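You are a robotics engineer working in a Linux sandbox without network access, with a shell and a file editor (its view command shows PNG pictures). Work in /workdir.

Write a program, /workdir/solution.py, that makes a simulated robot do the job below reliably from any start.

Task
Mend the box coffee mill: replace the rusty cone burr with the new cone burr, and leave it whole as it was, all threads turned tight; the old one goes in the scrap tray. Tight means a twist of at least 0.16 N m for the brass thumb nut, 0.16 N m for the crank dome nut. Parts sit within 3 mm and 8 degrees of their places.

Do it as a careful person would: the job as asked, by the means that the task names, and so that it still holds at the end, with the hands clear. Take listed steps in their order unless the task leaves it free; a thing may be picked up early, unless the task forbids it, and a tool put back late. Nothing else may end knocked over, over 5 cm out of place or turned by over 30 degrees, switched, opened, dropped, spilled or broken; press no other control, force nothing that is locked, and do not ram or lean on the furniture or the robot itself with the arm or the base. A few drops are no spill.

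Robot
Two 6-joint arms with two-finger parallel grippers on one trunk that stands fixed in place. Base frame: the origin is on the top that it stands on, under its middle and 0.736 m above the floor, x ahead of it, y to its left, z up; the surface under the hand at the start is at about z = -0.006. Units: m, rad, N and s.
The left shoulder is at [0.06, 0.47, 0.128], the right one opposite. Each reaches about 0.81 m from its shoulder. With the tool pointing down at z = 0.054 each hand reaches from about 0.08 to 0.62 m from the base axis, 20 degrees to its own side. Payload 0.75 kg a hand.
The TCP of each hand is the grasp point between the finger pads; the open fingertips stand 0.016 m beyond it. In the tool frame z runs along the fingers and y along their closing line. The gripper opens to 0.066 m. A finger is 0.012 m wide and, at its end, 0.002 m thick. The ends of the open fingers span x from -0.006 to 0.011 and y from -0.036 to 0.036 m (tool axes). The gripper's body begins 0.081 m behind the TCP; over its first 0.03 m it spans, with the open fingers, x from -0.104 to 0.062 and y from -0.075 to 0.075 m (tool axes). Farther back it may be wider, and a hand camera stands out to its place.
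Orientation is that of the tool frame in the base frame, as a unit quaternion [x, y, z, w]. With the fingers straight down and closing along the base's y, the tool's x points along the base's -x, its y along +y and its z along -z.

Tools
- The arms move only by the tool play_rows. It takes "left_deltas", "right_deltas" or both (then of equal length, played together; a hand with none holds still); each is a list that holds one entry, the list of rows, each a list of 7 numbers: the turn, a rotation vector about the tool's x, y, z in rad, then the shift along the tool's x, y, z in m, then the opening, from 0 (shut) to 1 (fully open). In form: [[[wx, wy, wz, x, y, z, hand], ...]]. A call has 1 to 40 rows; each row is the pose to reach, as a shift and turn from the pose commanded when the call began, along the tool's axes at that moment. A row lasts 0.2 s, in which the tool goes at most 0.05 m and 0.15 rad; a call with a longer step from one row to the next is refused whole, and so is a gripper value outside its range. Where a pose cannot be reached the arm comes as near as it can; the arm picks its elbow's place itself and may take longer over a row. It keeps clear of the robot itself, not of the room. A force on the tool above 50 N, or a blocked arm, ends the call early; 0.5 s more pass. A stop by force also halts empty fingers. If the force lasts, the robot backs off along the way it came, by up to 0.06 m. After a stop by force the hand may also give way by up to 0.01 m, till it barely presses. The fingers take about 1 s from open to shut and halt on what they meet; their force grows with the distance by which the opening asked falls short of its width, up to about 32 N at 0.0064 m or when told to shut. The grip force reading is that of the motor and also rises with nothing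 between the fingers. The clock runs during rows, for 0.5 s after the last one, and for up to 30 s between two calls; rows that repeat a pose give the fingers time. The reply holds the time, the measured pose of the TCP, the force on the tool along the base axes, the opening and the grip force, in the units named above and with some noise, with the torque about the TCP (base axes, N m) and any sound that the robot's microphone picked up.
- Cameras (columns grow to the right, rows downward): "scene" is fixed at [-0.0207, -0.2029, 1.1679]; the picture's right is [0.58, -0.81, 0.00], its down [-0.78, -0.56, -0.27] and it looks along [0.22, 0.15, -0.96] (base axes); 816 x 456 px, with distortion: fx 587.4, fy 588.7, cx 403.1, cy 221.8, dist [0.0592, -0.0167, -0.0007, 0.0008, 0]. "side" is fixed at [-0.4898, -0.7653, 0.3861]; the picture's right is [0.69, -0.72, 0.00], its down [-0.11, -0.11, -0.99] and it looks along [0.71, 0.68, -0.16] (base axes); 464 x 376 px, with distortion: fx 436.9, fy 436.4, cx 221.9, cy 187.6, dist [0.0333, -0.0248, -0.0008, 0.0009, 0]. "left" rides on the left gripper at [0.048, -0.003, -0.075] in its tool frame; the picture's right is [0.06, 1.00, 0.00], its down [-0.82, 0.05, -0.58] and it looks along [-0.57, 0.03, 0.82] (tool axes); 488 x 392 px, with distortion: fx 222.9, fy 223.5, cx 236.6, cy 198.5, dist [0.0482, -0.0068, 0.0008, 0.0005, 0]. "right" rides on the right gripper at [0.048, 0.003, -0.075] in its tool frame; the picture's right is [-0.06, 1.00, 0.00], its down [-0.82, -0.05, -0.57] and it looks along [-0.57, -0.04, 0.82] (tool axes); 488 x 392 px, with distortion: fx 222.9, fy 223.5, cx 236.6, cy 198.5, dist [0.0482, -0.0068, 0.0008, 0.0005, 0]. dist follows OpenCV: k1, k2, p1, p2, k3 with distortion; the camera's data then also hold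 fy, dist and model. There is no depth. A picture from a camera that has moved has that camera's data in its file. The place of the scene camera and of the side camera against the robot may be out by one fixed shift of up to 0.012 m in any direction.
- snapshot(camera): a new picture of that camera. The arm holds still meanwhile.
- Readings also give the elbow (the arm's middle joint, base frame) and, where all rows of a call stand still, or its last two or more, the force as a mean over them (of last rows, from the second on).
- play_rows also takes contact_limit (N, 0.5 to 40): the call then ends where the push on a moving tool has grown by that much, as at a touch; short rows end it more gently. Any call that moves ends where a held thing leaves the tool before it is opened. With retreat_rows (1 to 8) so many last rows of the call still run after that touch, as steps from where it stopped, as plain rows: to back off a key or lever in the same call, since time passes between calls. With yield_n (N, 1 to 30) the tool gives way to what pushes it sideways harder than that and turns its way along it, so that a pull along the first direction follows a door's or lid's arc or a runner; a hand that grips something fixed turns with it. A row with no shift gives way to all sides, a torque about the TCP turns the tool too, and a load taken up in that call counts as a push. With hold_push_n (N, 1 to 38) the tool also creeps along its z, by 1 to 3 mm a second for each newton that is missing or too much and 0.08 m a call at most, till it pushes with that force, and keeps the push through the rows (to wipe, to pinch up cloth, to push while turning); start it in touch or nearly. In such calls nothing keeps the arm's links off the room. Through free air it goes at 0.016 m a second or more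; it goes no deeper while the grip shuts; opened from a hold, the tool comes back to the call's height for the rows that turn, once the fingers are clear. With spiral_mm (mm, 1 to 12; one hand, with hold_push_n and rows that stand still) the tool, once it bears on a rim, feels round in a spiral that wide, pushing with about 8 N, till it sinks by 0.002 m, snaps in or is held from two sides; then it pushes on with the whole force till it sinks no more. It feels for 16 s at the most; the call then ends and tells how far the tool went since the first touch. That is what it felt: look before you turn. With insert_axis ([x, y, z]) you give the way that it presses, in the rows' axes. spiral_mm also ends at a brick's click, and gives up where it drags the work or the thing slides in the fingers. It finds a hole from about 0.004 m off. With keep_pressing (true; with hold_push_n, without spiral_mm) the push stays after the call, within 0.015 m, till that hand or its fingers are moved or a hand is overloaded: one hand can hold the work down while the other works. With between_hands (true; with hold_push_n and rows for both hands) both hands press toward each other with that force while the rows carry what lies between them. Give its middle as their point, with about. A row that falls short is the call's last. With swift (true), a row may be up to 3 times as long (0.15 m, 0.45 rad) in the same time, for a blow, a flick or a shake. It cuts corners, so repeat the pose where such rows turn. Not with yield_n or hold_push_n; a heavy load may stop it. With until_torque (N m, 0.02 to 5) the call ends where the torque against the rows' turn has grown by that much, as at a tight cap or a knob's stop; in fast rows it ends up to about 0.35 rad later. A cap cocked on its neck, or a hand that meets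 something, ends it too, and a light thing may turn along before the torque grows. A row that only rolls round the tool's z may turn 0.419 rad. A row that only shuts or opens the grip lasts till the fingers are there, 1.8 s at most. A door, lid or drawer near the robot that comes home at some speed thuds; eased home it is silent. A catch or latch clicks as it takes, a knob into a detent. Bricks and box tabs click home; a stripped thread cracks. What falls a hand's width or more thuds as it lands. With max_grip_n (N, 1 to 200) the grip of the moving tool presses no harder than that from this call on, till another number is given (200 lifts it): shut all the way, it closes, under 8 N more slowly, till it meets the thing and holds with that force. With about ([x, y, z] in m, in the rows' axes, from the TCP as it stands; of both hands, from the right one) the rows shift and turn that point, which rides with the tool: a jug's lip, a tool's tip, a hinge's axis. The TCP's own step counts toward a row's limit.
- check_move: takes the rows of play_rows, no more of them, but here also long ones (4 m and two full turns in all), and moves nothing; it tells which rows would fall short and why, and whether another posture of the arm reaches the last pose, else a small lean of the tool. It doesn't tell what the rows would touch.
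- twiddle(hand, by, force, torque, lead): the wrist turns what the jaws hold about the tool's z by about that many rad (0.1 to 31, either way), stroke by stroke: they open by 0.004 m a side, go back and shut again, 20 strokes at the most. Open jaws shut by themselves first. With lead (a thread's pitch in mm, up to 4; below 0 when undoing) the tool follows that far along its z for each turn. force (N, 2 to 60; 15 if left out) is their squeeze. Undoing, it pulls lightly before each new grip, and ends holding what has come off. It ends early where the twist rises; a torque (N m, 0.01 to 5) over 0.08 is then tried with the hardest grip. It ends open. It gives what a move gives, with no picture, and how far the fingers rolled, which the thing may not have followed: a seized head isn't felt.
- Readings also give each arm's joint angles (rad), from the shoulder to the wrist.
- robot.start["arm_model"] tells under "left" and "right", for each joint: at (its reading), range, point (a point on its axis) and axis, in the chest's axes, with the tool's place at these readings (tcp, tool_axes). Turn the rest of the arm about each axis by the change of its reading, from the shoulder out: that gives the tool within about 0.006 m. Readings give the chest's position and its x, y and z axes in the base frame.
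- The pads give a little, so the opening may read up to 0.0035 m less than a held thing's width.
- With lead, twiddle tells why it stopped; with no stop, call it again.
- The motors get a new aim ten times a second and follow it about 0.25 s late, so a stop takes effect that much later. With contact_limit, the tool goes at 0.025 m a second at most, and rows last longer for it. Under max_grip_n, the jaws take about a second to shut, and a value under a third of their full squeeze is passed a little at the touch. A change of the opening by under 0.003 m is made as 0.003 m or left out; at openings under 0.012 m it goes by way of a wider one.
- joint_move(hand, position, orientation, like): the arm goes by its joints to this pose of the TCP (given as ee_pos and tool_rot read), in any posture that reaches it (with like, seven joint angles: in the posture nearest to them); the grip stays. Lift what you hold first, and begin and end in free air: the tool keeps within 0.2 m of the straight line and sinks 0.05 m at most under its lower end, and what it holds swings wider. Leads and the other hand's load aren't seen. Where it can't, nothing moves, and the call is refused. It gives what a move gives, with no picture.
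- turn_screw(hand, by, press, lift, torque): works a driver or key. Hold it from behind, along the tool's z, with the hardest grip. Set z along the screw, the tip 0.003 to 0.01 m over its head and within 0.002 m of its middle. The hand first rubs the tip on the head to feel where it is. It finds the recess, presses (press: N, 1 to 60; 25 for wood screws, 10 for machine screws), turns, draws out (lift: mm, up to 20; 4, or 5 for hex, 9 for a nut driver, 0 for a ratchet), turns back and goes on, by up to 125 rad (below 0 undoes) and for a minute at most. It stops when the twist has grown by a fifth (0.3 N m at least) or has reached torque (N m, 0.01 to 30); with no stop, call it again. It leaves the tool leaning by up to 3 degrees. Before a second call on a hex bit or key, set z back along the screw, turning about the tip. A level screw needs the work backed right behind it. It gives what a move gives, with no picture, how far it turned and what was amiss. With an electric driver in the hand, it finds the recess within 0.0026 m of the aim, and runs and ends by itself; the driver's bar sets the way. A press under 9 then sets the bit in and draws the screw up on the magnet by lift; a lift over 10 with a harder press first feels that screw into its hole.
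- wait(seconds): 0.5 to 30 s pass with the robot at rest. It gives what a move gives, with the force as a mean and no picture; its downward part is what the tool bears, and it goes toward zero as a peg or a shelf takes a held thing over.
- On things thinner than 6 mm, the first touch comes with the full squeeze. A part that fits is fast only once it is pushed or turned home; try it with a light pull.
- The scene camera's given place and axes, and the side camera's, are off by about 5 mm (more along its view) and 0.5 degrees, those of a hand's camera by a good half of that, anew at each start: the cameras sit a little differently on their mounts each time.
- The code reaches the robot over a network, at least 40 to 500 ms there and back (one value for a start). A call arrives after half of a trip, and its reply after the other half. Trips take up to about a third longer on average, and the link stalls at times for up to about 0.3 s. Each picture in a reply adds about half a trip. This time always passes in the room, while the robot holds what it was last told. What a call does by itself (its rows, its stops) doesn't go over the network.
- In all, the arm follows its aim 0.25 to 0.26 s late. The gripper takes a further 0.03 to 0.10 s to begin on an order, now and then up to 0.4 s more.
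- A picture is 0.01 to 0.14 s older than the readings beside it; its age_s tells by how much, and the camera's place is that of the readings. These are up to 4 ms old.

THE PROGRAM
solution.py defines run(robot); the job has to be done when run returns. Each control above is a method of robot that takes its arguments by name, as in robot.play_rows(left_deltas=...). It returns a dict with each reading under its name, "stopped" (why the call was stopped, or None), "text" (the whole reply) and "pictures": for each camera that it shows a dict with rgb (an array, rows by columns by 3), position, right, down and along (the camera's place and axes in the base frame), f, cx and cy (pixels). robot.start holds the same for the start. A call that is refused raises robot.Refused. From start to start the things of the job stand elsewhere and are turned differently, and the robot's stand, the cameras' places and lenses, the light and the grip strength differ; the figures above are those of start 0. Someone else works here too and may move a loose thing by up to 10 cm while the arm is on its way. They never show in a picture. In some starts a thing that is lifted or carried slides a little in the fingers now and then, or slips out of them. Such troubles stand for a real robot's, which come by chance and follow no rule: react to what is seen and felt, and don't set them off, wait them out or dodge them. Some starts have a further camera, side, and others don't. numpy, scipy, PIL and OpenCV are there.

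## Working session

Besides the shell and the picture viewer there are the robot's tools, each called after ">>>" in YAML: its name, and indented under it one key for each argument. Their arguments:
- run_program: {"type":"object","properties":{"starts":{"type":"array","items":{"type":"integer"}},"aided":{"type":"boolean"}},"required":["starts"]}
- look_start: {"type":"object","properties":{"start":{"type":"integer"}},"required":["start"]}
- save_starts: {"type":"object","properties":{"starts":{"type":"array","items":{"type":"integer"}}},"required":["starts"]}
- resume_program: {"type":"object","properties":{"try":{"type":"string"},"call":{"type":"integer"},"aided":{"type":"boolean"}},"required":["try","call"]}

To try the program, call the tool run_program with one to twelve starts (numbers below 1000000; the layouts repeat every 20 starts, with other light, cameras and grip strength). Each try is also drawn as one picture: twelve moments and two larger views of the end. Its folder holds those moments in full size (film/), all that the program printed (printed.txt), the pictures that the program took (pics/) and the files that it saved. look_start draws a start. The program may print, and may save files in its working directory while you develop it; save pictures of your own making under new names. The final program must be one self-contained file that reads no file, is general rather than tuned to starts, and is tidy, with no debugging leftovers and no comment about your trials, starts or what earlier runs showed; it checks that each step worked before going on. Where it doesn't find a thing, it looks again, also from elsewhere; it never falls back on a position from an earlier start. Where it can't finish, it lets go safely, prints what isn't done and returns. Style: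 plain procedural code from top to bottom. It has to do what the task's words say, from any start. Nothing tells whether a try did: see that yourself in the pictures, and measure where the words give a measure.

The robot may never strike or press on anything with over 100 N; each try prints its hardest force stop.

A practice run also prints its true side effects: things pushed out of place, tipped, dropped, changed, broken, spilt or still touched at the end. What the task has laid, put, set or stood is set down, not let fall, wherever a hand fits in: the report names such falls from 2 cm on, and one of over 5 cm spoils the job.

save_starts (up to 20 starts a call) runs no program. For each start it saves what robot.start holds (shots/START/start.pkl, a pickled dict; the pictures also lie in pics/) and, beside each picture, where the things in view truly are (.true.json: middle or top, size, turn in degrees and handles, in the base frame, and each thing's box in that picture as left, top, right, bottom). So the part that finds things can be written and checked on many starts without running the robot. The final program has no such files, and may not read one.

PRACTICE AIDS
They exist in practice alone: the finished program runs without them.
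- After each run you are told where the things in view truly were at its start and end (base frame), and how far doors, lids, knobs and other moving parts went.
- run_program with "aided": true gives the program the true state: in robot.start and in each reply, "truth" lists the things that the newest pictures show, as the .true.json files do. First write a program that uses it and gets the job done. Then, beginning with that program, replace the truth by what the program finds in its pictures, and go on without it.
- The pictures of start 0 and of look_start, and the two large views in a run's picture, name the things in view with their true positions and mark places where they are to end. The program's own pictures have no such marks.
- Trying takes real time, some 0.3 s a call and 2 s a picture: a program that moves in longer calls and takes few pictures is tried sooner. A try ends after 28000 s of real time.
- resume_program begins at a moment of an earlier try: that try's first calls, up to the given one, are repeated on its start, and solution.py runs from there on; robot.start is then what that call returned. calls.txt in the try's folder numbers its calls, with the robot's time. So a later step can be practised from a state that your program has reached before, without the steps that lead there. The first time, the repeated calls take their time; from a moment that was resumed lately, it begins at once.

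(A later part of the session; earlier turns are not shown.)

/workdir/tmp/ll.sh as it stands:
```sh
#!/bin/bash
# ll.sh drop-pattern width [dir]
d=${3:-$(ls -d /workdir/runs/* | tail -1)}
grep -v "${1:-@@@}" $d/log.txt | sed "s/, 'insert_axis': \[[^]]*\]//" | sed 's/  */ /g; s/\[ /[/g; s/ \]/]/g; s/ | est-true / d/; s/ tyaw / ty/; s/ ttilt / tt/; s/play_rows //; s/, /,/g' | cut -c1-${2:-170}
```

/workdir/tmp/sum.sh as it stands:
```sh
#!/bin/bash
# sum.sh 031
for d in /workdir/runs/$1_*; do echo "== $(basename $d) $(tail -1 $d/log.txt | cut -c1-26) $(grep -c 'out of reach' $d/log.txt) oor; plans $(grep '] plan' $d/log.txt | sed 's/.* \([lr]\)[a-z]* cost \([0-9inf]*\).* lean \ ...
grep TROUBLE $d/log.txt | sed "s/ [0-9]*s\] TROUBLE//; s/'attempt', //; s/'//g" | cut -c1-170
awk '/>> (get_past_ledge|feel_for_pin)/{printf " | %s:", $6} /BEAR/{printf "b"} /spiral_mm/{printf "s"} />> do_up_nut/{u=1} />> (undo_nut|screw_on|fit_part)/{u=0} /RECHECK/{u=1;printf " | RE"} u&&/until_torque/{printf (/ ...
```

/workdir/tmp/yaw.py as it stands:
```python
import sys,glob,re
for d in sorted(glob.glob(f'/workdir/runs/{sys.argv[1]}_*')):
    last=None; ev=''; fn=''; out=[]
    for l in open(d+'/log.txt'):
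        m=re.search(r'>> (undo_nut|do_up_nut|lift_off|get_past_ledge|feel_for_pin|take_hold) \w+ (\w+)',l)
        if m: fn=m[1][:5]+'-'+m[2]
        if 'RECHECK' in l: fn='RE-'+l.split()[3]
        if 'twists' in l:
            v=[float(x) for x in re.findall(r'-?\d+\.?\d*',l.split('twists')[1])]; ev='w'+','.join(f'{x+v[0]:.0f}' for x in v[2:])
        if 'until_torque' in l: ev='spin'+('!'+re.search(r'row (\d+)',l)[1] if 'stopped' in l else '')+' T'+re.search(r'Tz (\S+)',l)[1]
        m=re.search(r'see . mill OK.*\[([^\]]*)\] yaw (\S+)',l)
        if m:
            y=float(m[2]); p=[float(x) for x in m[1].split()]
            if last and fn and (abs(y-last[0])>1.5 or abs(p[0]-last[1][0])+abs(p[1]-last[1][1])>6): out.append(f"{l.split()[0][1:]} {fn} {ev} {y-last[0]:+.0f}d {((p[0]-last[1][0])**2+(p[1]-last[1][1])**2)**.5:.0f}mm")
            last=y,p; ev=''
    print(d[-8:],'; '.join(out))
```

```bash
cd /workdir; tmp/sum.sh 033; python3 tmp/yaw.py 033
```

```text
== 033_start40 [749 1643s] real 2276.3044 0 oor; plans l8 l12 l14 r12 l18/13 l15 l15 l17/10 l10 l8/16 l10 r10 l9 l6 
 | new:bbbbbbb | hopper:bbbbbbb | near:s...........! 0 [0 27 36 51] | far:s..........! 0 [0 10 15 16 15 21 20 20 23] 0 [0 26 30 30 32] | crank:ss | dome:s...........! 0 [0 21 32 40]
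== 033_start41 [828 2073s] real 2692.9011 0 oor; plans r9 l11 l12 r16 l11/13 l14/20 l16/20 r17/10 r18 l17/10 l10/16 l87 r10 l13 r7 
[228 the near thumb nut has slipped out of the fingers [put_aside, set_down, travel, play, send]
[429 the new burr is not where it was expected [fit_part, pick_up, reach_for, look]
 | new:bbbbbbb | hopper:bbbbb | near:s...........! 0 [0 16 28 30 35] | far:s..........! 0 [0 10 8 18 16 18 18 23 29] 0 [0 28 30 36] | crank:s | dome:s..........! 0 [0 23 31 37 47]
== 033_start42 [822 1828s] real 2574.9791 0 oor; plans l10 l11 l16 r18 l23/16 l17/10 l19/20 l16 r17/10 l13/20 l12/16 l43/24 l20/13 l12 r12 l9 l7 
[340 the ring burr has slipped out of the fingers [put_aside, pick_up, lift_off, move, play, send]
[493 the hopper is not where it was expected [fit_part, pick_up, reach_for, look]
 | new:bbbbbbbb | hopper:bbbb | near:s...........! 0 [0 11 24 25 32 38] | far:s..........! 0 [0 10 14 17 15 16 20 23 26] 0 [0 24 25 27 23 21 35 32 31] | crank:s | dome:s...........! 0 [0 29 37 34]
== 033_start43 [707 1758s] real 2404.6993 0 oor; plans l8 l9 l12 r14 l18/24 l15/20 l13 r31/20 l12 l9/24 l10 r10 l8 l7 
 | new:bbbbbbbbbbbbbb | hopper:bbbb | near:s.........! 0 [0 16 26 39 35] | far:s........! 0 [0 13 12 11 12 18 18 21 26] 0 [0 1 23 26 27 28 32 32 33] | crank:s | dome:s.........! 0 [0 7 16 27 26 31 34 50]
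== 033_start45 [746 1426s] real 2035.7788 0 oor; plans l7 l10 l13 r12 l20/24 r13/10 l14 r36/10 r9/10 l8/24 l12 r10 l9 l6 
 | new:bbbbbbbbbbbbbbbbbbbbbbb | hopper:bbb | near:s........! 0 [0 11 14 31 38 23] | far:s.......! 0 [0 15 11 13 17 24 23 26 25] 0 [0 25 26 30 36] | crank:s | dome:s.......! 0 [0 22 31 37 41]
== 033_start46 [824 1777s] real 2123.2243 0 oor; plans l9 r10 l17 l15 l17/16 l14 l15 l13 l13/10 l11/13 l14/16 l13 r83 
[551 the hopper is not where it was expected [fit_part, pick_up, reach_for, look]
[676 stopped in row 1 (left hand): the held thing left the tool; the commanded pose is now the measured one [screw_on, do_up_nut, wring_nut, ease, play, send]
[693 the near thumb nut is not where it was expected [screw_on, pick_up, reach_for, look]
[725 the near thumb nut is nowhere to be seen [recover, find_again, find]
[752 the near thumb nut is nowhere to be seen [recover, find_again, find]
[785 the near thumb nut is nowhere to be seen [recover, find_again, find]
[818 the near thumb nut is nowhere to be seen [recover, find_again, find]
 | new:bbbbbbbbbbbbbbbb | hopper:bbbb | near:ss...........! 0 [0 6 17 22 23 7 17 25 30]
== 033_start47 [824 1735s] real 2465.7131 0 oor; plans r11 l19 r20 r27 l39/13 l25 l15 r17/20 l13 l9/13 r15 r14 l10 r9 
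 | new:bbbbbbbbbbbbbbbbbbb | hopper:bbbb | near:s.........! 0 [0 5 17 20 31 36 28] | far:s........! 0 [0 7 7 9 16 15 6 7 15]! 0 [0 23 30 26 28 32 38] | crank:s | dome:s........! 0 [0 10 13 22 32 34 44]
== 033_start51 [833 1660s] real 2324.3252 0 oor; plans l8 l9 r12 r15 l17/16 r14 l16 r18/10 r8 l6/16 r10 r11 l8 l7 
 | new:bbbb | hopper:bbbbb | near:s...........! 0 [0 26 32 36] | far:s..........! 0 [0 4 12 16 22 15 20 21 22] 0 [0 12 24 26 29 23 3 25 7] 0 [0 16 24 27 16 31 39 49] | crank:s | dome:s...........! 0 [0 10 19 25 36 46]
_start40 695 feel_-dome  +2d 2mm
_start41 
_start42 91 undo_-dome  +2d 2mm; 100 undo_-dome  +2d 2mm; 445 get_p-new  -1d 8mm; 740 feel_-crank  +1d 7mm; 773 do_up-dome spin T0.01 -6d 2mm
_start43 568 feel_-far  -2d 1mm; 664 feel_-dome  +3d 2mm; 705 do_up-dome w0,7,17,27,26,32,34,51 -2d 0mm
_start45 278 lift_-hopper  +6d 3mm; 577 do_up-near w0,11,15,32,38,24 -7d 10mm; 703 feel_-dome  +2d 1mm; 735 do_up-dome spin!23 T-0.19 -9d 0mm; 744 do_up-dome w0,22,31,37,42 -2d 1mm
_start46 263 undo_-far w0,3,-3,0,0,5,6,6,1 -2d 2mm; 299 undo_-far  +1d 5mm; 681 do_up-near w0,6,18,22,23,8,17,26,30 +2d 3mm
_start47 166 undo_-near w0,7,7,9,7,1,6,2,7 -2d 1mm; 633 do_up-near w0,6,17,20,31,36,28 -3d 7mm; 801 do_up-dome spin T-0.03 -2d 2mm; 810 do_up-dome spin!25 T-0.11 -2d 1mm; 822 do_up-dome w0,11,14,23,32,35,44 -2d 1mm
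_start51 560 do_up-near spin T-0.1 -2d 7mm; 577 do_up-near spin T-0.06 -2d 5mm; 634 feel_-far  -3d 6mm
```

```bash
cd /workdir; cat tmp/lr.sh; tmp/lr.sh 033_start46 655 730 "" 210 | cut -c1-230 | sed "s/'insert_axis': \[[^]]*\]//"
```

```text
#!/bin/bash
# lr.sh run from to [drop] [width]
/workdir/tmp/ll.sh "${4:-@@@}" 400 /workdir/runs/$1 | awk -F'[][ ]' -v a=$2 -v b=$3 '$2>=a && $2<=b' | sed "s/^\[\([0-9]*\) [0-9]*s\]/\1/; s/see . //; s/ OK//; s/ lean \[-*0. -*0.\]//; s/'hold_push_n'/hp/; s/ q6 .[0-9.]*//; s/{'stopped': 'stopped in/{/; s/ (\(left\|right\) hand)//" | cut -c1-${5:-150}
655 mill 0.63 chi 0.7 [181.1 3.1 0.6] yaw 11.1 s 0.963 d[0.1 -0.9 1.3] ty-80.0 tt0
655 near thumb nut 0.55 chi 1.0 rel -14.1d [0. 0. 1.2] tilt 0.0 d[-0.9 -1.7 2.] ty103.0 tt0
656 . l 30 [0. 0. 0. 0. 0. 0.] {'until_torque': 0.08} p [116.3 35.8 135.9] F [-0.1,-2.0,0.3] Tz 0.03 w 0.0341 
657 mill 0.62 chi 1.6 [179.7 3.6 0.6] yaw 10.8 s 0.963 d[-0.3 -0.4 1.3] ty-80.0 tt0
657 near thumb nut 0.54 chi 1.0 rel -14.1d [0. 0. 0.6] tilt 0.0 d[-1.1 -2. 2.4] ty-104.0 tt0
658 . l 1 [-0.2 -0.7 -0.3 -1.1 0.8 -0.9] p [118.5 38.2 137.3] F [-1.0,4.1,-2.5] Tz 0.04 w 0.0341 
659 . l 1 [-0. 1. 0.8 3.4 0.3 0.9] p [117.7 35.9 137.6] F [0.1,-2.2,0.9] Tz 0.01 w 0.0341 
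660 . l 1 [-0.6 -0.2 0.2 -0.7 2.3 -0.3] p [117.1 35.5 137.7] F [-0.5,-3.8,-0.2] Tz -0.04 w 0.0341 
661 . l 30 [0. 0. 0. 0. 0. 0.] {'until_torque': 0.08} p [116.2 38.3 135.8] F [0.0,3.0,0.0] Tz -0.17 w 0.022 !{ row 14: the torque grew by the amount asked; the commanded pose is now the measured one','stopped i
662 . l 1 [0.5 -0.4 -0.1 -0.7 -0.3 -3.4] p [116.8 36.6 135.7] F [1.0,-3.1,-0.8] Tz 0.04 w 0.0341 
663 . l 2 [0. 0. 0. 0. 0. 0.] p [116.8 36.6 135.7] F [0.7,-2.4,-1.7] Tz -0.02 w 0.0341 
664 mill 0.56 chi 1.2 [180.1 4.1 0.6] yaw 10.4 s 0.963 d[-0.9 -0.9 1.3] ty-81.0 tt0
664 near thumb nut 0.56 chi 2.2 rel -14.1d [0. 0. -0.2] tilt 0.0 d[-1.9 -1.3 1.6] ty133.0 tt0
664 >> wring_nut left near thumb nut 1
665 . l 7 [-0.7 -0.6 -51.6 -1. 2.5 0.8] p [117.4 38.6 135.7] F [0.8,-6.5,-0.4] Tz -0.01 w 0.0341 
666 . l 1 [0.1 0.6 -0.5 2.7 -1.1 1.7] p [116.2 36.9 135.5] F [0.5,-6.9,2.5] Tz -0.01 w 0.0339 
667 . l 2 [0. 0. 0. 0. 0. 0.] p [115.2 37.3 134.8] F [-0.3,-3.5,0.3] Tz -0.05 w 0.0231 
668 . l 4 [0. 0. 7.4 0. 0. 0.] {hp: 8} p [113.7 37.4 135.] F [-1.2,1.9,9.4] Tz 0.06 w 0.0224 
669 . l 4 [0. 0. 7.4 0. 0. 0.] {hp: 8} p [112.6 36.8 135.] F [-1.8,0.5,14.8] Tz 0.17 w 0.022 
670 . l 4 [0. 0. 7.4 0. 0. 0.] {hp: 8} p [112.5 37. 134.2] F [-1.8,3.0,10.5] Tz 0.22 w 0.022 
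671 . l 4 [0. 0. 7.4 0. 0. 0.] {hp: 8} p [112. 37.2 133.9] F [-1.5,2.4,11.9] Tz 0.23 w 0.022 
672 . l 4 [0. 0. 7.4 0. 0. 0.] {hp: 8} p [110.4 37.7 133.8] F [-3.0,4.9,14.4] Tz 0.07 w 0.0213 
673 . l 4 [0. 0. 7.4 0. 0. 0.] {hp: 8} p [108.8 38.8 133.8] F [-4.1,9.6,9.6] Tz 0.17 w 0.0205 
674 . l 4 [0. 0. 7.4 0. 0. 0.] {hp: 8} p [107.5 39.7 133.3] F [-3.6,14.5,6.3] Tz 0.26 w 0.0198 
675 . l 4 [0. 0. 7.4 0. 0. 0.] {hp: 8} p [106.6 40.5 133.2] F [-5.9,15.2,12.1] Tz 0.3 w 0.0194 
675 twists 0 [0. 0. 6.5 17.7 22.1 23.3 7.5 17.3 25.7 30.1]
676 . l 1 [4. -1.8 0.2 -1.3 -2.9 -32.5] p [100. 36.2 146.7] F [-0.8,2.4,0.4] Tz 0.03 w 0.0 !{ row 1: the held thing left the tool; the commanded pose is now the measured one','stopped in row 1 (left hand)': 
676 TROUBLE stopped in row 1: the held thing left the tool; the commanded pose is now the measured one ['attempt','screw_on','do_up_nut','wring_nut','ease','play','send']
676 >> recover near thumb nut
676 >> clear_hands
677 . l 2 [0. 0. 0. 0. 0. 0.] p [103.8 35.9 146.7] F [0.0,-0.8,-0.9] Tz -0.02 w 0.0141 
678 . l 25 [-6. -1.5 -18.7 -7.4 414. -203.5] p [249.2 440. 319.6] F [4.5,-1.9,4.1] Tz 0.01 w 0.0141 
679 >> find_again mill
680 . l 24 [3. -1.5 80. 74.4 -429.6 42.7] p [172.3 16.1 264.6] F [-1.2,11.2,-5.2] Tz 0.01 w 0.066 
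681 mill 0.69 chi 0.9 [178. 2.7 0.6] yaw 12.8 s 0.963 d[0. 1.7 1.3] ty-78.0 tt0
681 >> find_again near thumb nut
682 . l 7 [0.5 -0.8 20.6 82.6 -37.2 0.1] p [122.3 84. 257.7] F [1.1,-10.5,4.2] Tz 0.01 w 0.066 
683 mill 0.66 chi 0.6 [178.3 2.3 0.6] yaw 12.8 s 0.963 d[0.3 1.3 1.3] ty-78.0 tt0
683 near thumb nut NO 0.29 chi 0.5 rel -14.1d [0. 0. -0.2] tilt 0.0 d[-0.8 0.7 1.6] ty127.0 tt0
683 >> find near thumb nut
684 . l 24 [-4.1 2.1 -100.7 368. 58.9 -72.7] p [249.4 438.4 321.] F [4.6,-1.9,3.8] Tz -0.03 w 0.066 
685 sighting near thumb nut 0.00 [110. 64. 0.6] yaw 0.0
686 . r 14 [-0.9 -1.5 -60.5 29.5 152.4 4.] p [216.5 -298.1 307.4] F [-3.2,-3.4,-4.1] Tz -0.05 w 0.066 
687 sighting near thumb nut 0.24 [196.9 -58.4 0.6] yaw 0.0
688 . r 14 [0.6 -0.6 -21.4 -141.9 126.3 166.7] p [191.2 -113.9 138.4] F [0.0,1.2,4.6] Tz -0.04 w 0.066 
689 near thumb nut 0.32 chi 0.5 [150.3 -69.2 0.6] yaw 0.0 d[32.3 -109.2 -115.7] ty127.0 tt0
689 near thumb nut NO 0.02 chi 0.1 [150.3 -69.2 0.6] yaw 0.0 d[32.3 -109.2 -115.7] ty127.0 tt0
689 >> screw_on near thumb nut
690 . r 21 [-0.3 2.7 82.3 323. -117.2 -174.9] p [242. -446.7 320.5] F [4.3,1.2,3.3] Tz 0.05 w 0.066 
691 plan near thumb nut mill right cost 83.5 other 95.6 heading -75 lean 0 (array([1.3,0.4,1.8,0. ,1. ,2.7]),np.float64(0.0))
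692 . r 38 [-3. -0.7 72.9 102.7 382.9 206.7] p [156.6 -69.3 103.5] F [0.0,0.0,16.0] Tz -0.02 w 0.0343 
693 near thumb nut NO 0.00 chi 0.0 [150.3 -69.2 0.6] yaw 0.0 d[32.3 -109.2 -115.7] ty127.0 tt0
693 TROUBLE the near thumb nut is not where it was expected ['attempt','screw_on','pick_up','reach_for','look']
693 >> recover near thumb nut
693 >> clear_hands
694 . r 38 [0.3 2.2 -73.1 -397.2 -5.1 -211.1] p [244.2 -453.1 316.1] F [4.5,0.7,3.4] Tz -0.01 w 0.0341 
695 >> find_again mill
696 . l 24 [3.7 -1.2 80.5 80. -430.3 41.9] p [171.2 11.3 268.7] F [-2.0,12.5,-7.3] Tz -0.07 w 0.066 
697 mill 0.63 chi 0.3 [178.2 2.2 0.6] yaw 12.9 s 0.963 d[0.2 1.2 1.3] ty-78.0 tt0
697 >> find_again near thumb nut
698 . l 24 [-3.8 1.7 -80.7 409.2 144.5 -69.7] p [245.6 440.3 321.3] F [4.8,-0.5,3.3] Tz -0.01 w 0.066 
699 . r 26 [2.6 -0.2 -102.2 92.8 324.7 181.3] p [165.7 -126.1 136.8] F [0.6,1.4,3.1] Tz -0.04 w 0.066 
700 near thumb nut NO 0.32 chi 0.7 [150.3 -69.2 0.6] yaw 0.0 d[32.3 -109.2 -115.6] ty127.0 tt0
700 >> find near thumb nut
701 . r 26 [-0.7 3.4 102.7 334.6 -26.1 -177.2] p [240.6 -445.6 322.6] F [5.1,1.4,4.9] Tz 0.03 w 0.066 
702 sighting near thumb nut 0.00 [110. 64. 0.6] yaw 0.0
703 . r 14 [-0.1 -2.5 -60.8 27.4 146.8 4.1] p [216.6 -302.8 308.5] F [-3.5,-3.9,-5.6] Tz -0.07 w 0.066 
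704 sighting near thumb nut 0.12 [204.7 -57.1 0.6] yaw 0.0
705 . r 14 [-0.5 -0.6 -21.6 -149.6 127. 166.7] p [197.2 -112.2 140.7] F [0.8,1.9,3.6] Tz -0.04 w 0.066 
706 near thumb nut NO 0.17 chi 0.1 [203.9 -54.9 0.6] yaw 0.0 d[85.9 -94.9 -115.6] ty127.0 tt0
706 near thumb nut NO 0.18 chi 0.4 [205.5 -54.4 0.6] yaw 0.0 d[87.5 -94.4 -115.6] ty127.0 tt0
706 sighting near thumb nut 0.00 [206. 38. 0.6] yaw 0.0
706 sighting near thumb nut 0.00 [208. 12. 0.6] yaw 0.0
706 sighting near thumb nut 0.00 [260. 18. 0.6] yaw 0.0
707 . r 11 [0.3 -1.7 1.9 104.8 68.6 -180.8] p [103.3 -197.8 312.2] F [1.3,-0.3,-6.0] Tz 0.05 w 0.066 
708 sighting near thumb nut 0.40 [129.5 165.6 0.6] yaw 0.0
709 . r 20 [1.6 4.3 80.2 213.9 -187.1 2.2] p [245.3 -445.7 317.] F [3.7,0.7,3.6] Tz 0.05 w 0.066 
710 . l 19 [3.3 0.4 41. 140.8 -274.6 174.1] p [111.6 169.5 139.6] F [0.8,0.5,2.8] Tz -0.02 w 0.066 
711 near thumb nut NO 0.14 chi 0.5 [172.3 67.7 0.6] yaw 0.0 d[54.3 27.7 -115.6] ty127.0 tt0
711 near thumb nut NO 0.01 chi 0.1 [127.8 166.7 0.6] yaw 0.0 d[9.8 126.7 -115.6] ty127.0 tt0
711 sighting near thumb nut 0.01 [134.4 -67.8 0.6] yaw 0.0
711 sighting near thumb nut 0.00 [114. 4. 0.6] yaw 0.0
711 sighting near thumb nut 0.00 [224. 16. 0.6] yaw 0.0
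712 . l 19 [-3.6 -1.4 -40.4 66.3 290.3 -194.6] p [247.9 437.2 320.4] F [0.8,-0.9,-4.0] Tz 0.0 w 0.066 
713 . r 17 [-1.8 -2.2 -20.3 7.7 306.1 -7.7] p [247.7 -143.1 308.6] F [-3.9,-8.5,-7.1] Tz -0.01 w 0.066 
714 sighting near thumb nut 0.07 [426.1 -421. 0.6] yaw 0.0
714 sighting near thumb nut 0.00 [262. -22. 0.6] yaw 0.0
714 sighting near thumb nut 0.00 [248. 46. 0.6] yaw 0.0
714 sighting near thumb nut 0.00 [208. -4. 0.6] yaw 0.0
715 . r 17 [1.7 2.3 20.1 101.2 -290. -6.1] p [242.2 -446.5 322.1] F [5.3,1.9,4.8] Tz -0.06 w 0.066 
716 . l 20 [3. 0.6 39.6 -98.2 -336.7 15.4] p [345.9 101.2 306.1] F [-8.4,11.2,-9.1] Tz -0.06 w 0.066 
717 sighting near thumb nut 0.00 [210. 46. 0.6] yaw 0.0
717 sighting near thumb nut 0.00 [234. -50. 0.6] yaw 0.0
717 sighting near thumb nut 0.00 [218. 6. 0.6] yaw 0.0
717 sighting near thumb nut 0.00 [228. -24. 0.6] yaw 0.0
718 . l 16 [0.5 -0. 40.4 248.8 -91.9 -10.4] p [97.3 192. 312.7] F [1.0,0.6,3.8] Tz 0.02 w 0.066 
719 sighting near thumb nut 0.11 [155.9 -697.6 0.7] yaw 0.0
720 . l 20 [-2.6 0.9 -80.3 218.6 188.1 -13.5] p [246.6 437.2 317.3] F [4.1,-1.3,2.7] Tz -0.02 w 0.066 
721 . r 17 [0.9 3.8 58. 94. -233.5 192.4] p [140.3 -685.4 138.3] F [1.7,-1.6,4.1] Tz -0.01 w 0.066 
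722 near thumb nut NO 0.08 chi 0.8 [84.4 -701.3 0.6] yaw 0.0 d[-33.6 -741.3 -115.6] ty127.0 tt0
722 near thumb nut NO 0.05 chi 0.6 [209.6 -659.8 0.6] yaw 0.0 d[91.6 -699.8 -115.6] ty127.0 tt0
722 sighting near thumb nut 0.10 [130.4 -696.6 0.7] yaw 0.0
722 sighting near thumb nut 0.00 [128. -44. 0.6] yaw 0.0
722 sighting near thumb nut 0.00 [132. -70. 0.6] yaw 0.0
723 . r 17 [-1.4 -4.4 -57.8 157.9 198.1 -198.8] p [241.9 -446.2 321.9] F [-0.6,-1.2,-6.0] Tz -0.02 w 0.066 
724 . l 10 [0.7 -0.8 40.4 -27.3 -133.1 7.8] p [270.6 305.9 309.] F [-4.2,3.6,-4.5] Tz -0.04 w 0.066 
725 sighting near thumb nut 0.00 [116. 28. 0.6] yaw 0.0
725 sighting near thumb nut 0.00 [206. 52. 0.6] yaw 0.0
725 sighting near thumb nut 0.00 [138. 42. 0.6] yaw 0.0
725 sighting near thumb nut 0.00 [166. 42. 0.6] yaw 0.0
725 TROUBLE the near thumb nut is nowhere to be seen ['attempt','recover','find_again','find']
725 >> recover near thumb nut
725 >> clear_hands
726 . l 10 [-1. 0.8 -40.5 107. 84.7 -11.1] p [247. 438. 320.] F [4.3,-1.2,4.4] Tz -0.04 w 0.066 
727 >> find_again mill
728 . l 24 [3. -1.4 80.3 75.4 -429.1 44.] p [172. 9.3 264.2] F [-2.1,8.3,-3.4] Tz -0.02 w 0.066 
729 mill 0.61 chi 0.3 [178. 2.2 0.6] yaw 12.9 s 0.963 d[-0. 1.2 1.3] ty-78.0 tt0
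729 >> find_again near thumb nut
729 >> find near thumb nut
730 . l 24 [-2.9 1.3 -80.3 410.3 146.6 -69.6] p [247.2 441.2 321.3] F [3.3,-0.1,4.3] Tz -0.01 w 0.066 
```

```bash
cd /workdir/runs/033_start46/ov; python3 -c "
import cv2, numpy as np
a=cv2.imread('0683_l.jpg'); b=cv2.imread('0689_r.jpg'); cv2.imwrite('/workdir/tmp/v.png', cv2.resize(np.hstack([a,b]),None,fx=0.85,fy=0.85))"; cat /workdir/src/30_fit.py /workdir/src/40_state.py
```

```text
# ---------------------------------------------------------------- fitting outlines to a picture

def to_pixels(pic, xy):
    k1, k2, p1, p2, k3 = pic.get("dist", np.zeros(5))
    x, y = xy[..., 0], xy[..., 1]
    r2 = np.minimum(x * x + y * y, 3.0)
    gain = 1 + r2 * (k1 + r2 * (k2 + r2 * k3))
    u = x * gain + 2 * p1 * x * y + p2 * (r2 + 2 * x * x)
    v = y * gain + 2 * p2 * x * y + p1 * (r2 + 2 * y * y)
    return np.stack([pic["f"] * u + pic["cx"], pic.get("fy", pic["f"]) * v + pic["cy"]], -1)


def project(pic, points):
    """Pixels of points given in the camera's frame."""
    return to_pixels(pic, points[..., :2] / np.maximum(points[..., 2:], 1e-3))


def placed(shape, T, scale):
    """Each solid of a shape with its maps to and from the frame that T is given in."""
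    maps = [T @ np.diag([scale * MM] * 3 + [1]) @ solid["frame"] for solid in shape]
    return [(solid, out, np.linalg.inv(out)) for solid, out in zip(shape, maps)]


def hit_lathe(profile, eye, rays):
    (r0, z0), (r1, z1) = profile[:-1].T, profile[1:].T
    flat = z1 == z0
    flare = np.where(flat, 0, (r1 - r0) / (z1 - z0))
    r_eye, dz = r0 + flare * (eye[2] - z0), rays[:, 2:]
    a = (rays[:, :2] ** 2).sum(1)[:, None] - (flare * dz) ** 2
    b = (rays[:, :2] @ eye[:2])[:, None] - r_eye * flare * dz
    root = np.sqrt(b * b - a * (eye[:2] @ eye[:2] - r_eye ** 2))
    t = (z0 - eye[2]) / dz
    r = np.hypot(eye[0] + t * rays[:, :1], eye[1] + t * rays[:, 1:2])
    depth = np.where(flat & ((r - r0) * (r - r1) <= 0) & (t > 0), t, np.inf)
    for t in ((-b - root) / a, (-b + root) / a):
        z = eye[2] + t * dz
        depth = np.minimum(depth, np.where(~flat & ((z - z0) * (z - z1) <= 0) & (t > 0), t, np.inf))
    return depth.min(1)


def hit_block(solid, eye, rays, depth):
    rounding = solid["rounding"]
    if not rounding:
        return depth
    for _ in range(12):
        at = eye + depth[:, None] * rays
        core = np.clip(at, solid["low"] + rounding, solid["high"] - rounding)
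        gap = np.linalg.norm(at - core, axis=1) - rounding
        depth = depth + gap / np.linalg.norm(rays, axis=1)
    return np.where(gap < 0.1, depth, np.inf)


def cast(solids, xy):
    """Depth and stuff of what each of the camera's rays meets first."""
    view = np.c_[xy, np.ones(len(xy))]
    depth, stuff = np.full(len(xy), 9.0), np.full(len(xy), ROOM)
    with np.errstate(all="ignore"):
        for solid, _, back in solids:
            eye, rays = back[:3, 3], view @ back[:3, :3].T
            a, b = (solid["low"] - eye) / rays, (solid["high"] - eye) / rays
            enter, leave = np.minimum(a, b).max(1), np.maximum(a, b).min(1)
            some = np.flatnonzero((enter < leave) & (leave > 0) & (enter < depth))
            if not len(some):
                continue
            if "profile" in solid:
                t = hit_lathe(solid["profile"], eye, rays[some])
            else:
                t = hit_block(solid, eye, rays[some], enter[some])
            nearer = t < depth[some]
            depth[some[nearer]], stuff[some[nearer]] = t[nearer], solid["stuff"]
    return depth, stuff


def along_line(a, b, step):
    """Rows of (point, tangent) along a straight edge."""
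    length = np.linalg.norm(b - a)
    count = int(length / step + 0.5)
    share = (np.arange(count) + 0.5) / max(count, 1)
    return np.c_[a + np.outer(share, b - a), np.tile((b - a) / length, (count, 1))]


def lathe_outline(profile, eye, step):
    rows = []
    for r, z in profile[profile[:, 0] > 0]:
        angle = np.linspace(0, 2 * np.pi, int(2 * np.pi * r / step) + 3, endpoint=False)
        c, s = np.cos(angle), np.sin(angle)
        rows.append(np.c_[r * c, r * s, z + 0 * c, -s, c, 0 * c])
    for (r0, z0), (r1, z1) in zip(profile[:-1], profile[1:]):
        if z1 > z0:
            graze = (r0 + (r1 - r0) / (z1 - z0) * (eye[2] - z0)) / max(np.hypot(*eye[:2]), 1e-6)
            for side in (1, -1) if abs(graze) < 1 else ():
                angle = np.arctan2(eye[1], eye[0]) + side * np.arccos(graze)
                c, s = np.cos(angle), np.sin(angle)
                rows.append(along_line(np.array([r0 * c, r0 * s, z0]), np.array([r1 * c, r1 * s, z1]), step))
    return np.vstack(rows)


def block_outline(solid, eye, step):
    rows, rounding = [np.zeros((0, 6))], solid["rounding"]
    ends = np.array([solid["low"] + rounding, solid["high"] - rounding])
    for i, j, k in ((0, 1, 2), (1, 2, 0), (2, 0, 1)):
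        for side_j, side_k in ((0, 0), (0, 1), (1, 0), (1, 1)):
            edge = ends.copy()
            edge[:, j], edge[:, k] = ends[side_j, j], ends[side_k, k]
            if rounding:
                sight = eye - edge[0]
                normal = np.array([-sight[k], sight[j]]) / np.hypot(sight[j], sight[k])
                normal *= np.sign(normal[0] * (side_j - 0.5))
                if normal[1] * (side_k - 0.5) <= 0:
                    continue
                edge[:, [j, k]] += rounding * normal
            rows.append(along_line(edge[0], edge[1], step))
    return np.vstack(rows)


def visible_edges(pic, solids, others):
    """Points on the edges that should show, their normals in the picture and the stuff on either side."""
    points, tangents = [], []
    for solid, out, back in solids:
        eye = back[:3, 3]
        step = pic["spacing"] * np.linalg.norm(eye - (solid["low"] + solid["high"]) / 2) / pic["f"]
        rows = lathe_outline(solid["profile"], eye, step) if "profile" in solid else block_outline(solid, eye, step)
        points.append(apply(out, rows[:, :3]))
        tangents.append(rows[:, 3:] @ out[:3, :3].T)
    points, tangents = np.vstack(points), np.vstack(tangents)
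    uv = np.round(project(pic, points)).astype(int)
    shown = (points[:, 2] > 0.02) & (uv > 2).all(1) & (uv < np.array(pic["hidden"].shape[::-1]) - 3).all(1)
    shown[shown] = pic["hidden"][uv[shown, 1], uv[shown, 0]] == 0
    points, normals = points[shown], normals_in_picture(points[shown], tangents[shown])
    beside = points[:, :2] / points[:, 2:] + np.array([-2.2, -0.4, 0.4, 2.2])[:, None, None] * normals / pic["f"]
    depth, stuff = (x.reshape(4, -1) for x in cast(solids + others, beside.reshape(-1, 2)))
    behind = depth[1:3] / points[:, 2] - 1
    shown = (behind.max(0) > -0.008) & (np.abs(behind).min(0) < 0.048)
    shown &= (stuff[0] == stuff[1]) & (stuff[2] == stuff[3])
    weight = np.where(stuff[1] != stuff[2], 1.0, np.where(np.abs(behind[0] - behind[1]) > 0.03, 0.5, 0.35))
    return dict(points=points[shown], normals=normals[shown], sides=stuff[1:3, shown], weight=weight[shown])


def normals_in_picture(points, tangents):
    run = tangents[:, :2] - points[:, :2] / points[:, 2:] * tangents[:, 2:]
    return np.c_[run[:, 1], -run[:, 0]] / (np.linalg.norm(run, axis=1)[:, None] + 1e-12)


def tones(rgb):
    total = np.maximum(rgb.sum(-1), 0) + 24
    return np.stack([(rgb[..., 0] - rgb[..., 1]) / total, (rgb[..., 1] - rgb[..., 2]) / total, np.log(total)], -1)


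def likeness(tone, stuff):
    """How well tones (0 to 1) suit a stuff."""
    misfit = (((tone - TONES[stuff, 0]) / TONES[stuff, 1]) ** 2).sum(-1)
    return np.exp(-0.5 * np.maximum(misfit - 3, 0))


def probe(pic, edges, reach):
    """Offsets (pixels) and strengths of the steps in colour across each edge, in half-pixel columns."""
    points, normals, (minus, plus) = edges["points"], edges["normals"], edges["sides"][:, :, None]
    offsets = np.arange(-2 * reach - 4, 2 * reach + 5) * 0.5
    colour = 0
    for aside in (-1.2, 1.2, 0):
        shift = offsets[None, :, None] * normals[:, None] + aside * (normals[:, ::-1] * (-1, 1))[:, None]
        uv = to_pixels(pic, (points[:, :2] / points[:, 2:])[:, None] + shift / pic["f"]).astype(np.float32)
        colour = colour + cv2.remap(pic["soft"], uv, None, cv2.INTER_CUBIC, borderMode=cv2.BORDER_REPLICATE) / 3
    free = cv2.remap(pic["hidden"], uv, None, cv2.INTER_NEAREST, borderValue=1)[:, 4:-4] == 0
    tone = tones(colour)
    suits = free * likeness(tone[:, :-8], minus) * likeness(tone[:, 8:], plus)
    change = TONES[plus, 0] - TONES[minus, 0]
    way = change / (TONES[plus, 1] ** 2 + TONES[minus, 1] ** 2)
    due, got = (way * change).sum(2), (way * (tone[:, 8:] - tone[:, :-8])).sum(2)
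    suits *= np.where(due > 1, np.clip(got / (0.4 * due + 1e-9), 0, 1), 1)
    steepness = np.linalg.norm(colour[:, 5:-3] - colour[:, 3:-5], axis=2)
    a, b, c = steepness[:, :-2], steepness[:, 1:-1], steepness[:, 2:]
    peak = (b > a) & (b >= c)
    above_grain = np.maximum(b - 1.5, 0)
    return (offsets[5:-5] + peak * 0.25 * (a - c) / np.minimum(a - 2 * b + c, -1e-6),
            peak * suits[:, 1:-1] * above_grain / (above_grain + 4))


def search(strength, weight, slopes, spread, prior, so_far, blur):
    """A coarse random search for the small twist that puts most edges on steps in colour."""
    rng = np.random.default_rng(0)
    some = rng.permutation(len(slopes))[:350]
    strength, weight, slopes = strength[some].astype(np.float32), weight[some], slopes[some]
    best = np.zeros((1, 6))
    while True:
        table = cv2.GaussianBlur(strength, (int(blur * 6) * 2 + 1, 1), 2 * blur) * 5 * blur
        table = np.minimum(table, 0.8) * weight[:, None] / weight.sum()
        table[:, [0, -1]] = 0
        tries = np.repeat(best, 1500 // len(best), 0)
        tries = np.vstack([best, tries + rng.multivariate_normal(np.zeros(6), spread, len(tries))])
        columns = np.clip(np.round(2 * tries @ slopes.T).astype(int) + table.shape[1] // 2, 0, table.shape[1] - 1)
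        merit = table[np.arange(len(table)), columns].sum(1)
        merit -= 0.003 * ((tries + so_far) @ prior * (tries + so_far)).sum(1)
        best = tries[np.argsort(-merit)[:30]]
        if blur <= 1.2:
            return best[0]
        spread, blur = 0.5 * np.cov(best.T) + 0.03 * spread, max(0.6 * blur, 1.2)


def fit(pic, edges_at, guess, spread):
    """Fits a body's pose in the camera's frame. Gives the twist from the guess, its
    information matrix and the share of the outline that was found."""
    prior, T, reach = np.linalg.inv(spread), guess, None
    for turn in range(4):
        edges = edges_at(T)
        points, normals, weight = edges["points"], edges["normals"], edges["weight"]
        if weight.sum() < 8:
            return np.zeros(6), np.zeros((6, 6)), 0.0
        pull = np.c_[normals, -(normals * points[:, :2]).sum(1) / points[:, 2]] * pic["f"] / points[:, 2:] @ T[:3, :3]
        slopes = np.c_[np.cross(apply(inv(T), points), pull), pull]
        last = reach == 4
        if reach is None:
            reach = int(np.clip(3 * np.percentile(np.sqrt((slopes @ spread * slopes).sum(1)), 90), 4, 60))
        else:
            reach = max(4, reach // 4)
        offsets, strength = probe(pic, edges, reach)
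        so_far, step = twist(inv(guess) @ T), np.zeros(6)
        if reach > 4:
            step = search(strength, weight, slopes, spread * 0.06 ** turn, prior, so_far, reach / 5)
        for slack in (2, 1.5, 1, 0.8, 0.7, 0.7):
            misses = offsets - (slopes @ step)[:, None]
            chosen = np.arange(len(points)), (strength * np.exp(-0.5 * (misses / (1.5 * slack)) ** 2)).argmax(1)
            found = weight * strength[chosen] * np.exp(-0.5 * (misses[chosen] / slack) ** 2)
            info = slopes.T @ (slopes * found[:, None])
            step = step + np.linalg.solve(info + prior, slopes.T @ (found * misses[chosen]) - prior @ (so_far + step))
        T = T @ untwist(step)
        if last:
            break
    pic.setdefault("marks", []).append((apply(T @ inv(T @ inv(untwist(step))), points), found / weight))  #DEV
    return twist(inv(guess) @ T), info, found.sum() / weight.sum()


# ---------------------------------------------------------------- the arms' geometry

STRAIGHTEST_ELBOW = 0.5


def make_arm(start, hand):
    model, chest = start["arm_model"][hand], np.round(start["chest position"], 3)
    used = [i for i, axis in enumerate(model["axis"]) if np.linalg.norm(axis) > 0.5]
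    arm = SimpleNamespace(used=used, opening=1.0, strain=np.zeros(6), holds=None)
    arm.zero, arm.range = np.array(model["at"])[used], np.array(model["range"])[used]
    arm.points, arm.axes = np.array(model["point"])[used] + chest, np.array(model["axis"])[used]
    arm.axes /= np.linalg.norm(arm.axes, axis=1)[:, None]
    arm.home = from_axes(model["tool_axes"], model["tcp"] + chest)
    arm.q, arm.width = arm.zero.copy(), start[hand + "_gripper_width"]
    arm.wrist = apply(inv(arm.home), arm.points[4])
    stretched = forward(arm, np.array([0, 0, STRAIGHTEST_ELBOW, 0, 0, 0]))[2]
    arm.span = np.linalg.norm(stretched[4] - stretched[1])
    return arm


def forward(arm, q):
    """The tool's pose, its Jacobian (tool axes) and the joints' places."""
    T, axes, points = np.eye(4), [], []
    for axis, point, angle in zip(arm.axes, arm.points, q - arm.zero):
        axes.append(T[:3, :3] @ axis)
        points.append(apply(T, point))
        joint = pose(turn=axis * angle)
        joint[:3, 3] = point - joint[:3, :3] @ point
        T = T @ joint
    T, axes, points = T @ arm.home, np.array(axes), np.array(points)
    return T, np.c_[axes @ T[:3, :3], np.cross(axes, T[:3, 3] - points) @ T[:3, :3]].T, points


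def inverse(arm, T, q):
    """Joint angles near q for a tool pose, and whether the arm can take them."""
    for _ in range(20):
        now, slopes, _ = forward(arm, q)
        miss = twist(inv(now) @ T)
        if np.abs(miss).max() < 1e-5:
            break
        step = np.linalg.solve(slopes.T @ slopes + 1e-6 * np.eye(6), slopes.T @ miss)
        q = q + step * min(1, 0.5 / np.abs(step).max())
    inside = (q > arm.range[:, 0] + (0.1, 0.05, 0.25, 0.1, 0.05, 0.1)) & (q < arm.range[:, 1] - (0.1, 0.05, 0.1, 0.1, 0.02, 0.1))
    return q, np.abs(miss).max() < 1e-4 and inside.all()


def camera_pose(pic):
    return from_axes([pic["right"], pic["down"], pic["along"]], pic["position"])


# ---------------------------------------------------------------- what is known, and how well

def make_world(robot):
    """Every frame has a parent, a pose in that parent and six rows of the covariance."""
    w = SimpleNamespace(robot=robot, parent={}, local={}, seated=set(SEATS) - {"new burr"},
                        shapes=dict(SHAPES), scale=1.0, tried=[])
    w.arms = {hand: make_arm(robot.start, hand) for hand in HANDS}
    w.errors = {hand + kind: np.zeros(6) for hand in HANDS for kind in (" joints", " slack")}
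    names = ["scale", "table", "scene camera", "left camera", "right camera", *SHAPES, *w.errors]
    w.rows = {name: slice(6 * i, 6 * i + 6) for i, name in enumerate(names)}
    w.cov = np.zeros((6 * len(names),) * 2)
    loosen(w, "scale", [0.04, 0, 0, 0, 0, 0])
    attach(w, "table", None, pose((0, 0, -0.004)), doubt(0, 0, 0, 5))
    for part in w.seated:
        w.parent[part], w.local[part] = "mill", SEATS[part]
    attach(w, "scene camera", None, camera_pose(robot.start["pictures"]["scene"]), doubt(0.5, 0.5, 7, 10))
    for hand, arm in w.arms.items():
        loosen(w, hand + " joints", np.array([1.5, 0.7, 0.7, 3, 2, 3]) * DEG)
        seen_from = camera_pose(robot.start["pictures"][hand])
        arm.mount = inv(arm.home) @ seen_from
        attach(w, hand + " camera", hand, seen_from, doubt(0.3, 0.3, 3, 3))
    return w


def imagined(w):
    """A copy to try a guess on."""
    return SimpleNamespace(**dict(vars(w), parent=dict(w.parent), local=dict(w.local), seated=set(w.seated),
                                  errors=dict(w.errors), cov=w.cov.copy()))


def doubt(tilt, yaw, across, height):
    """Standard deviations of a pose, from degrees and millimetres."""
    return np.array([tilt * DEG, tilt * DEG, yaw * DEG, across * MM, across * MM, height * MM])


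def loosen(w, name, sigmas):
    """Adds doubt along a frame's own axes or, for a thing on the table, along the table's."""
    axes = np.kron(np.eye(2), w.local[name][:3, :3]) if w.parent.get(name) == "table" else np.eye(6)
    w.cov[w.rows[name], w.rows[name]] += axes.T @ np.diag(np.square(sigmas)) @ axes


def forget(w, name):
    w.cov[w.rows[name], :] = w.cov[:, w.rows[name]] = 0


def attach(w, name, parent, T, sigmas):
    """From now on the frame rides with the parent; T is its pose in the base frame."""
    local = inv(where(w, parent)) @ T
    if parent == "mill":
        local[:3, 3] /= w.scale
    w.parent[name], w.local[name] = parent, local
    w.seated.discard(name)
    forget(w, name)
    loosen(w, name, sigmas)


def true_joints(w, hand):
    return w.arms[hand].q + w.errors[hand + " joints"] + w.errors[hand + " slack"]


def sized(w, T):
    return pose(T[:3, 3] * (w.scale - 1)) @ T


def where(w, name):
    """The best guess of a frame's true pose in the base frame."""
    if name is None:
        return np.eye(4)
    if name in HANDS:
        return forward(w.arms[name], true_joints(w, name))[0]
    parent = w.parent[name]
    return where(w, parent) @ (sized(w, w.local[name]) if parent == "mill" else w.local[name])


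def seat_of(w, part):
    return where(w, "mill") @ sized(w, SEATS[part])


def located(w):
    """The things whose places are known."""
    return [name for name in SHAPES if w.parent.get(name) in (*HANDS, *w.parent)]


def sensitivity(w, name, camera):
    """How the pose of a frame, seen from a camera, changes with each row of the state."""
    slopes, back = np.zeros((6, len(w.cov))), inv(where(w, name))
    for frame, sign in ((name, 1), (camera, -1)):
        while frame is not None:
            carry = sign * adjoint(back @ where(w, frame))
            if frame in HANDS:
                carry = carry @ forward(w.arms[frame], true_joints(w, frame))[1]
                slopes[:, w.rows[frame + " joints"]] += carry
                slopes[:, w.rows[frame + " slack"]] += carry
                break
            slopes[:, w.rows[frame]] += carry
            frame = w.parent[frame]
    if name not in HANDS:
        origin = where(w, "mill" if w.parent[name] == "mill" else name)[:3, 3]
        slopes[3:, w.rows["scale"].start] = back[:3, :3] @ (where(w, camera)[:3, 3] - origin)
    return slopes


def learn(w, slopes, spread, step, info):
    """The Kalman update for one fitted pose."""
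    gain = w.cov @ slopes.T
    change = gain @ np.linalg.solve(spread, step)
    w.cov -= gain @ info @ np.linalg.inv(np.eye(6) + spread @ info) @ gain.T
    w.cov = (w.cov + w.cov.T) / 2
    w.scale *= 1 + change[w.rows["scale"].start]
    for name in w.local:
        w.local[name] = w.local[name] @ untwist(change[w.rows[name]])
    for name in w.errors:
        w.errors[name] = w.errors[name] + change[w.rows[name]]


# ---------------------------------------------------------------- looking

def finger_outlines(w, hand):
    return [(FINGER + (0, w.arms[hand].width / 2, 0)) * (1, side, 1) for side in (-1, 1)]


def hand_balls(tool, opening):
    """Balls (centre, radius) that stand for the gripper."""
    centres = HAND_BALLS[:, :3] + np.outer(HAND_BALLS[:, 4], (0, opening / 2, 0))
    return np.c_[apply(tool, centres), HAND_BALLS[:, 3]]


def prepare(w, camera, pic):
    pic = dict(pic, camera=camera + " camera", hidden=np.zeros(pic["rgb"].shape[:2], np.uint8))
    pic["soft"] = cv2.GaussianBlur(pic["rgb"].astype(np.float32), (0, 0), 0.7)
    pic["spacing"] = 3.0 if camera in HANDS else 1.5
    if camera in HANDS:
        arm = w.arms[camera]
        arm.q = inverse(arm, camera_pose(pic) @ inv(arm.mount), arm.q)[0]
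        for outline in finger_outlines(w, camera):
            uv = project(pic, apply(inv(w.local[pic["camera"]]), outline))
            uv = np.vstack([uv, (uv[-1, 0], 2000), (uv[0, 0], 2000)])
            cv2.fillPoly(pic["hidden"], [np.round(uv).astype(np.int32)], 1)
        pic["hidden"] = cv2.dilate(pic["hidden"], np.ones((7, 7), np.uint8))
    else:
        for hand, arm in w.arms.items():
            tool, _, joints = forward(arm, true_joints(w, hand))
            balls = np.vstack([np.c_[np.linspace(a, b, 9), [0.06] * 9] for a, b in zip(joints, joints[1:])]
                              + [hand_balls(tool, arm.width) + (0, 0, 0, 0.012)])
            centres = apply(inv(where(w, pic["camera"])), balls[:, :3])
            for (u, v), radius in zip(project(pic, centres), pic["f"] * balls[:, 3] / centres[:, 2]):
                cv2.circle(pic["hidden"], (int(u), int(v)), int(radius), 1, -1)
    return pic


def snapshot(w, camera):
    return prepare(w, camera, w.robot.snapshot(camera=camera)["pictures"][camera])


def match(w, pic, name):
    """Fits one body (the mill with all that is seated on it) without believing it yet."""
    to_camera = inv(where(w, pic["camera"]))
    group = [name] + (sorted(w.seated) if name == "mill" else [])
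    members = [(w.shapes[part], inv(where(w, name)) @ where(w, part)) for part in group]
    others = [solid for part in located(w) if part not in group
              for solid in placed(w.shapes[part], to_camera @ where(w, part), w.scale)]

    def edges_at(T):
        return visible_edges(pic, [s for shape, at in members for s in placed(shape, T @ at, w.scale)], others)

    slopes = sensitivity(w, name, pic["camera"])
    spread = slopes @ w.cov @ slopes.T + np.diag(doubt(0.15, 0.1, 0.15, 0.25) ** 2)
    step, info, share = fit(pic, edges_at, to_camera @ where(w, name), spread)
    return SimpleNamespace(update=(slopes, spread, step, info), share=share)


def track(w, pic, name, creep, jump, least=0.22):
    """Measures a body that has most likely stayed within creep, but may have jumped."""
    fits = []
    for sigmas in (creep, jump):
        guess = imagined(w)
        loosen(guess, name, sigmas)
        fits.append(match(guess, pic, name))
    jumped = fits[1].share > max(fits[0].share + 0.08, 0.28)
    found = fits[int(jumped)]
    if found.share >= least:
        loosen(w, name, jump if jumped else creep)
        learn(w, *found.update)
    _tracked(w, pic, name, fits, jumped, found.share >= least)  #DEV
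    return found.share >= least


def calibrate_camera(w, hand):
    """Finds how the hand's camera sits from the outlines of its fingers."""
    pic = snapshot(w, hand)
    pic["hidden"][:] = 0
    rows = []
    for side, outline in zip((1, -1), finger_outlines(w, hand)):
        for i in (2, 4, 5):
            rows.append(along_line(outline[i], outline[i + 1], 1.2 * MM)[1:-1] * (1, 1, 1, side, side, side))
    rows = np.vstack(rows)

    def edges_at(T):
        points = apply(T, rows[:, :3])
        return dict(points=points, normals=normals_in_picture(points, rows[:, 3:] @ T[:3, :3].T),
                    sides=np.repeat([[IRON], [ROOM]], len(rows), 1), weight=np.ones(len(rows)))

    slopes = sensitivity(w, hand, pic["camera"])
    spread = slopes @ w.cov @ slopes.T + np.diag(doubt(0.1, 0.1, 0.15, 0.15) ** 2)
    step, info, share = fit(pic, edges_at, inv(w.local[pic["camera"]]), spread)
    if share > 0.4:
        learn(w, slopes, spread, step, info)
    return share > 0.4
```

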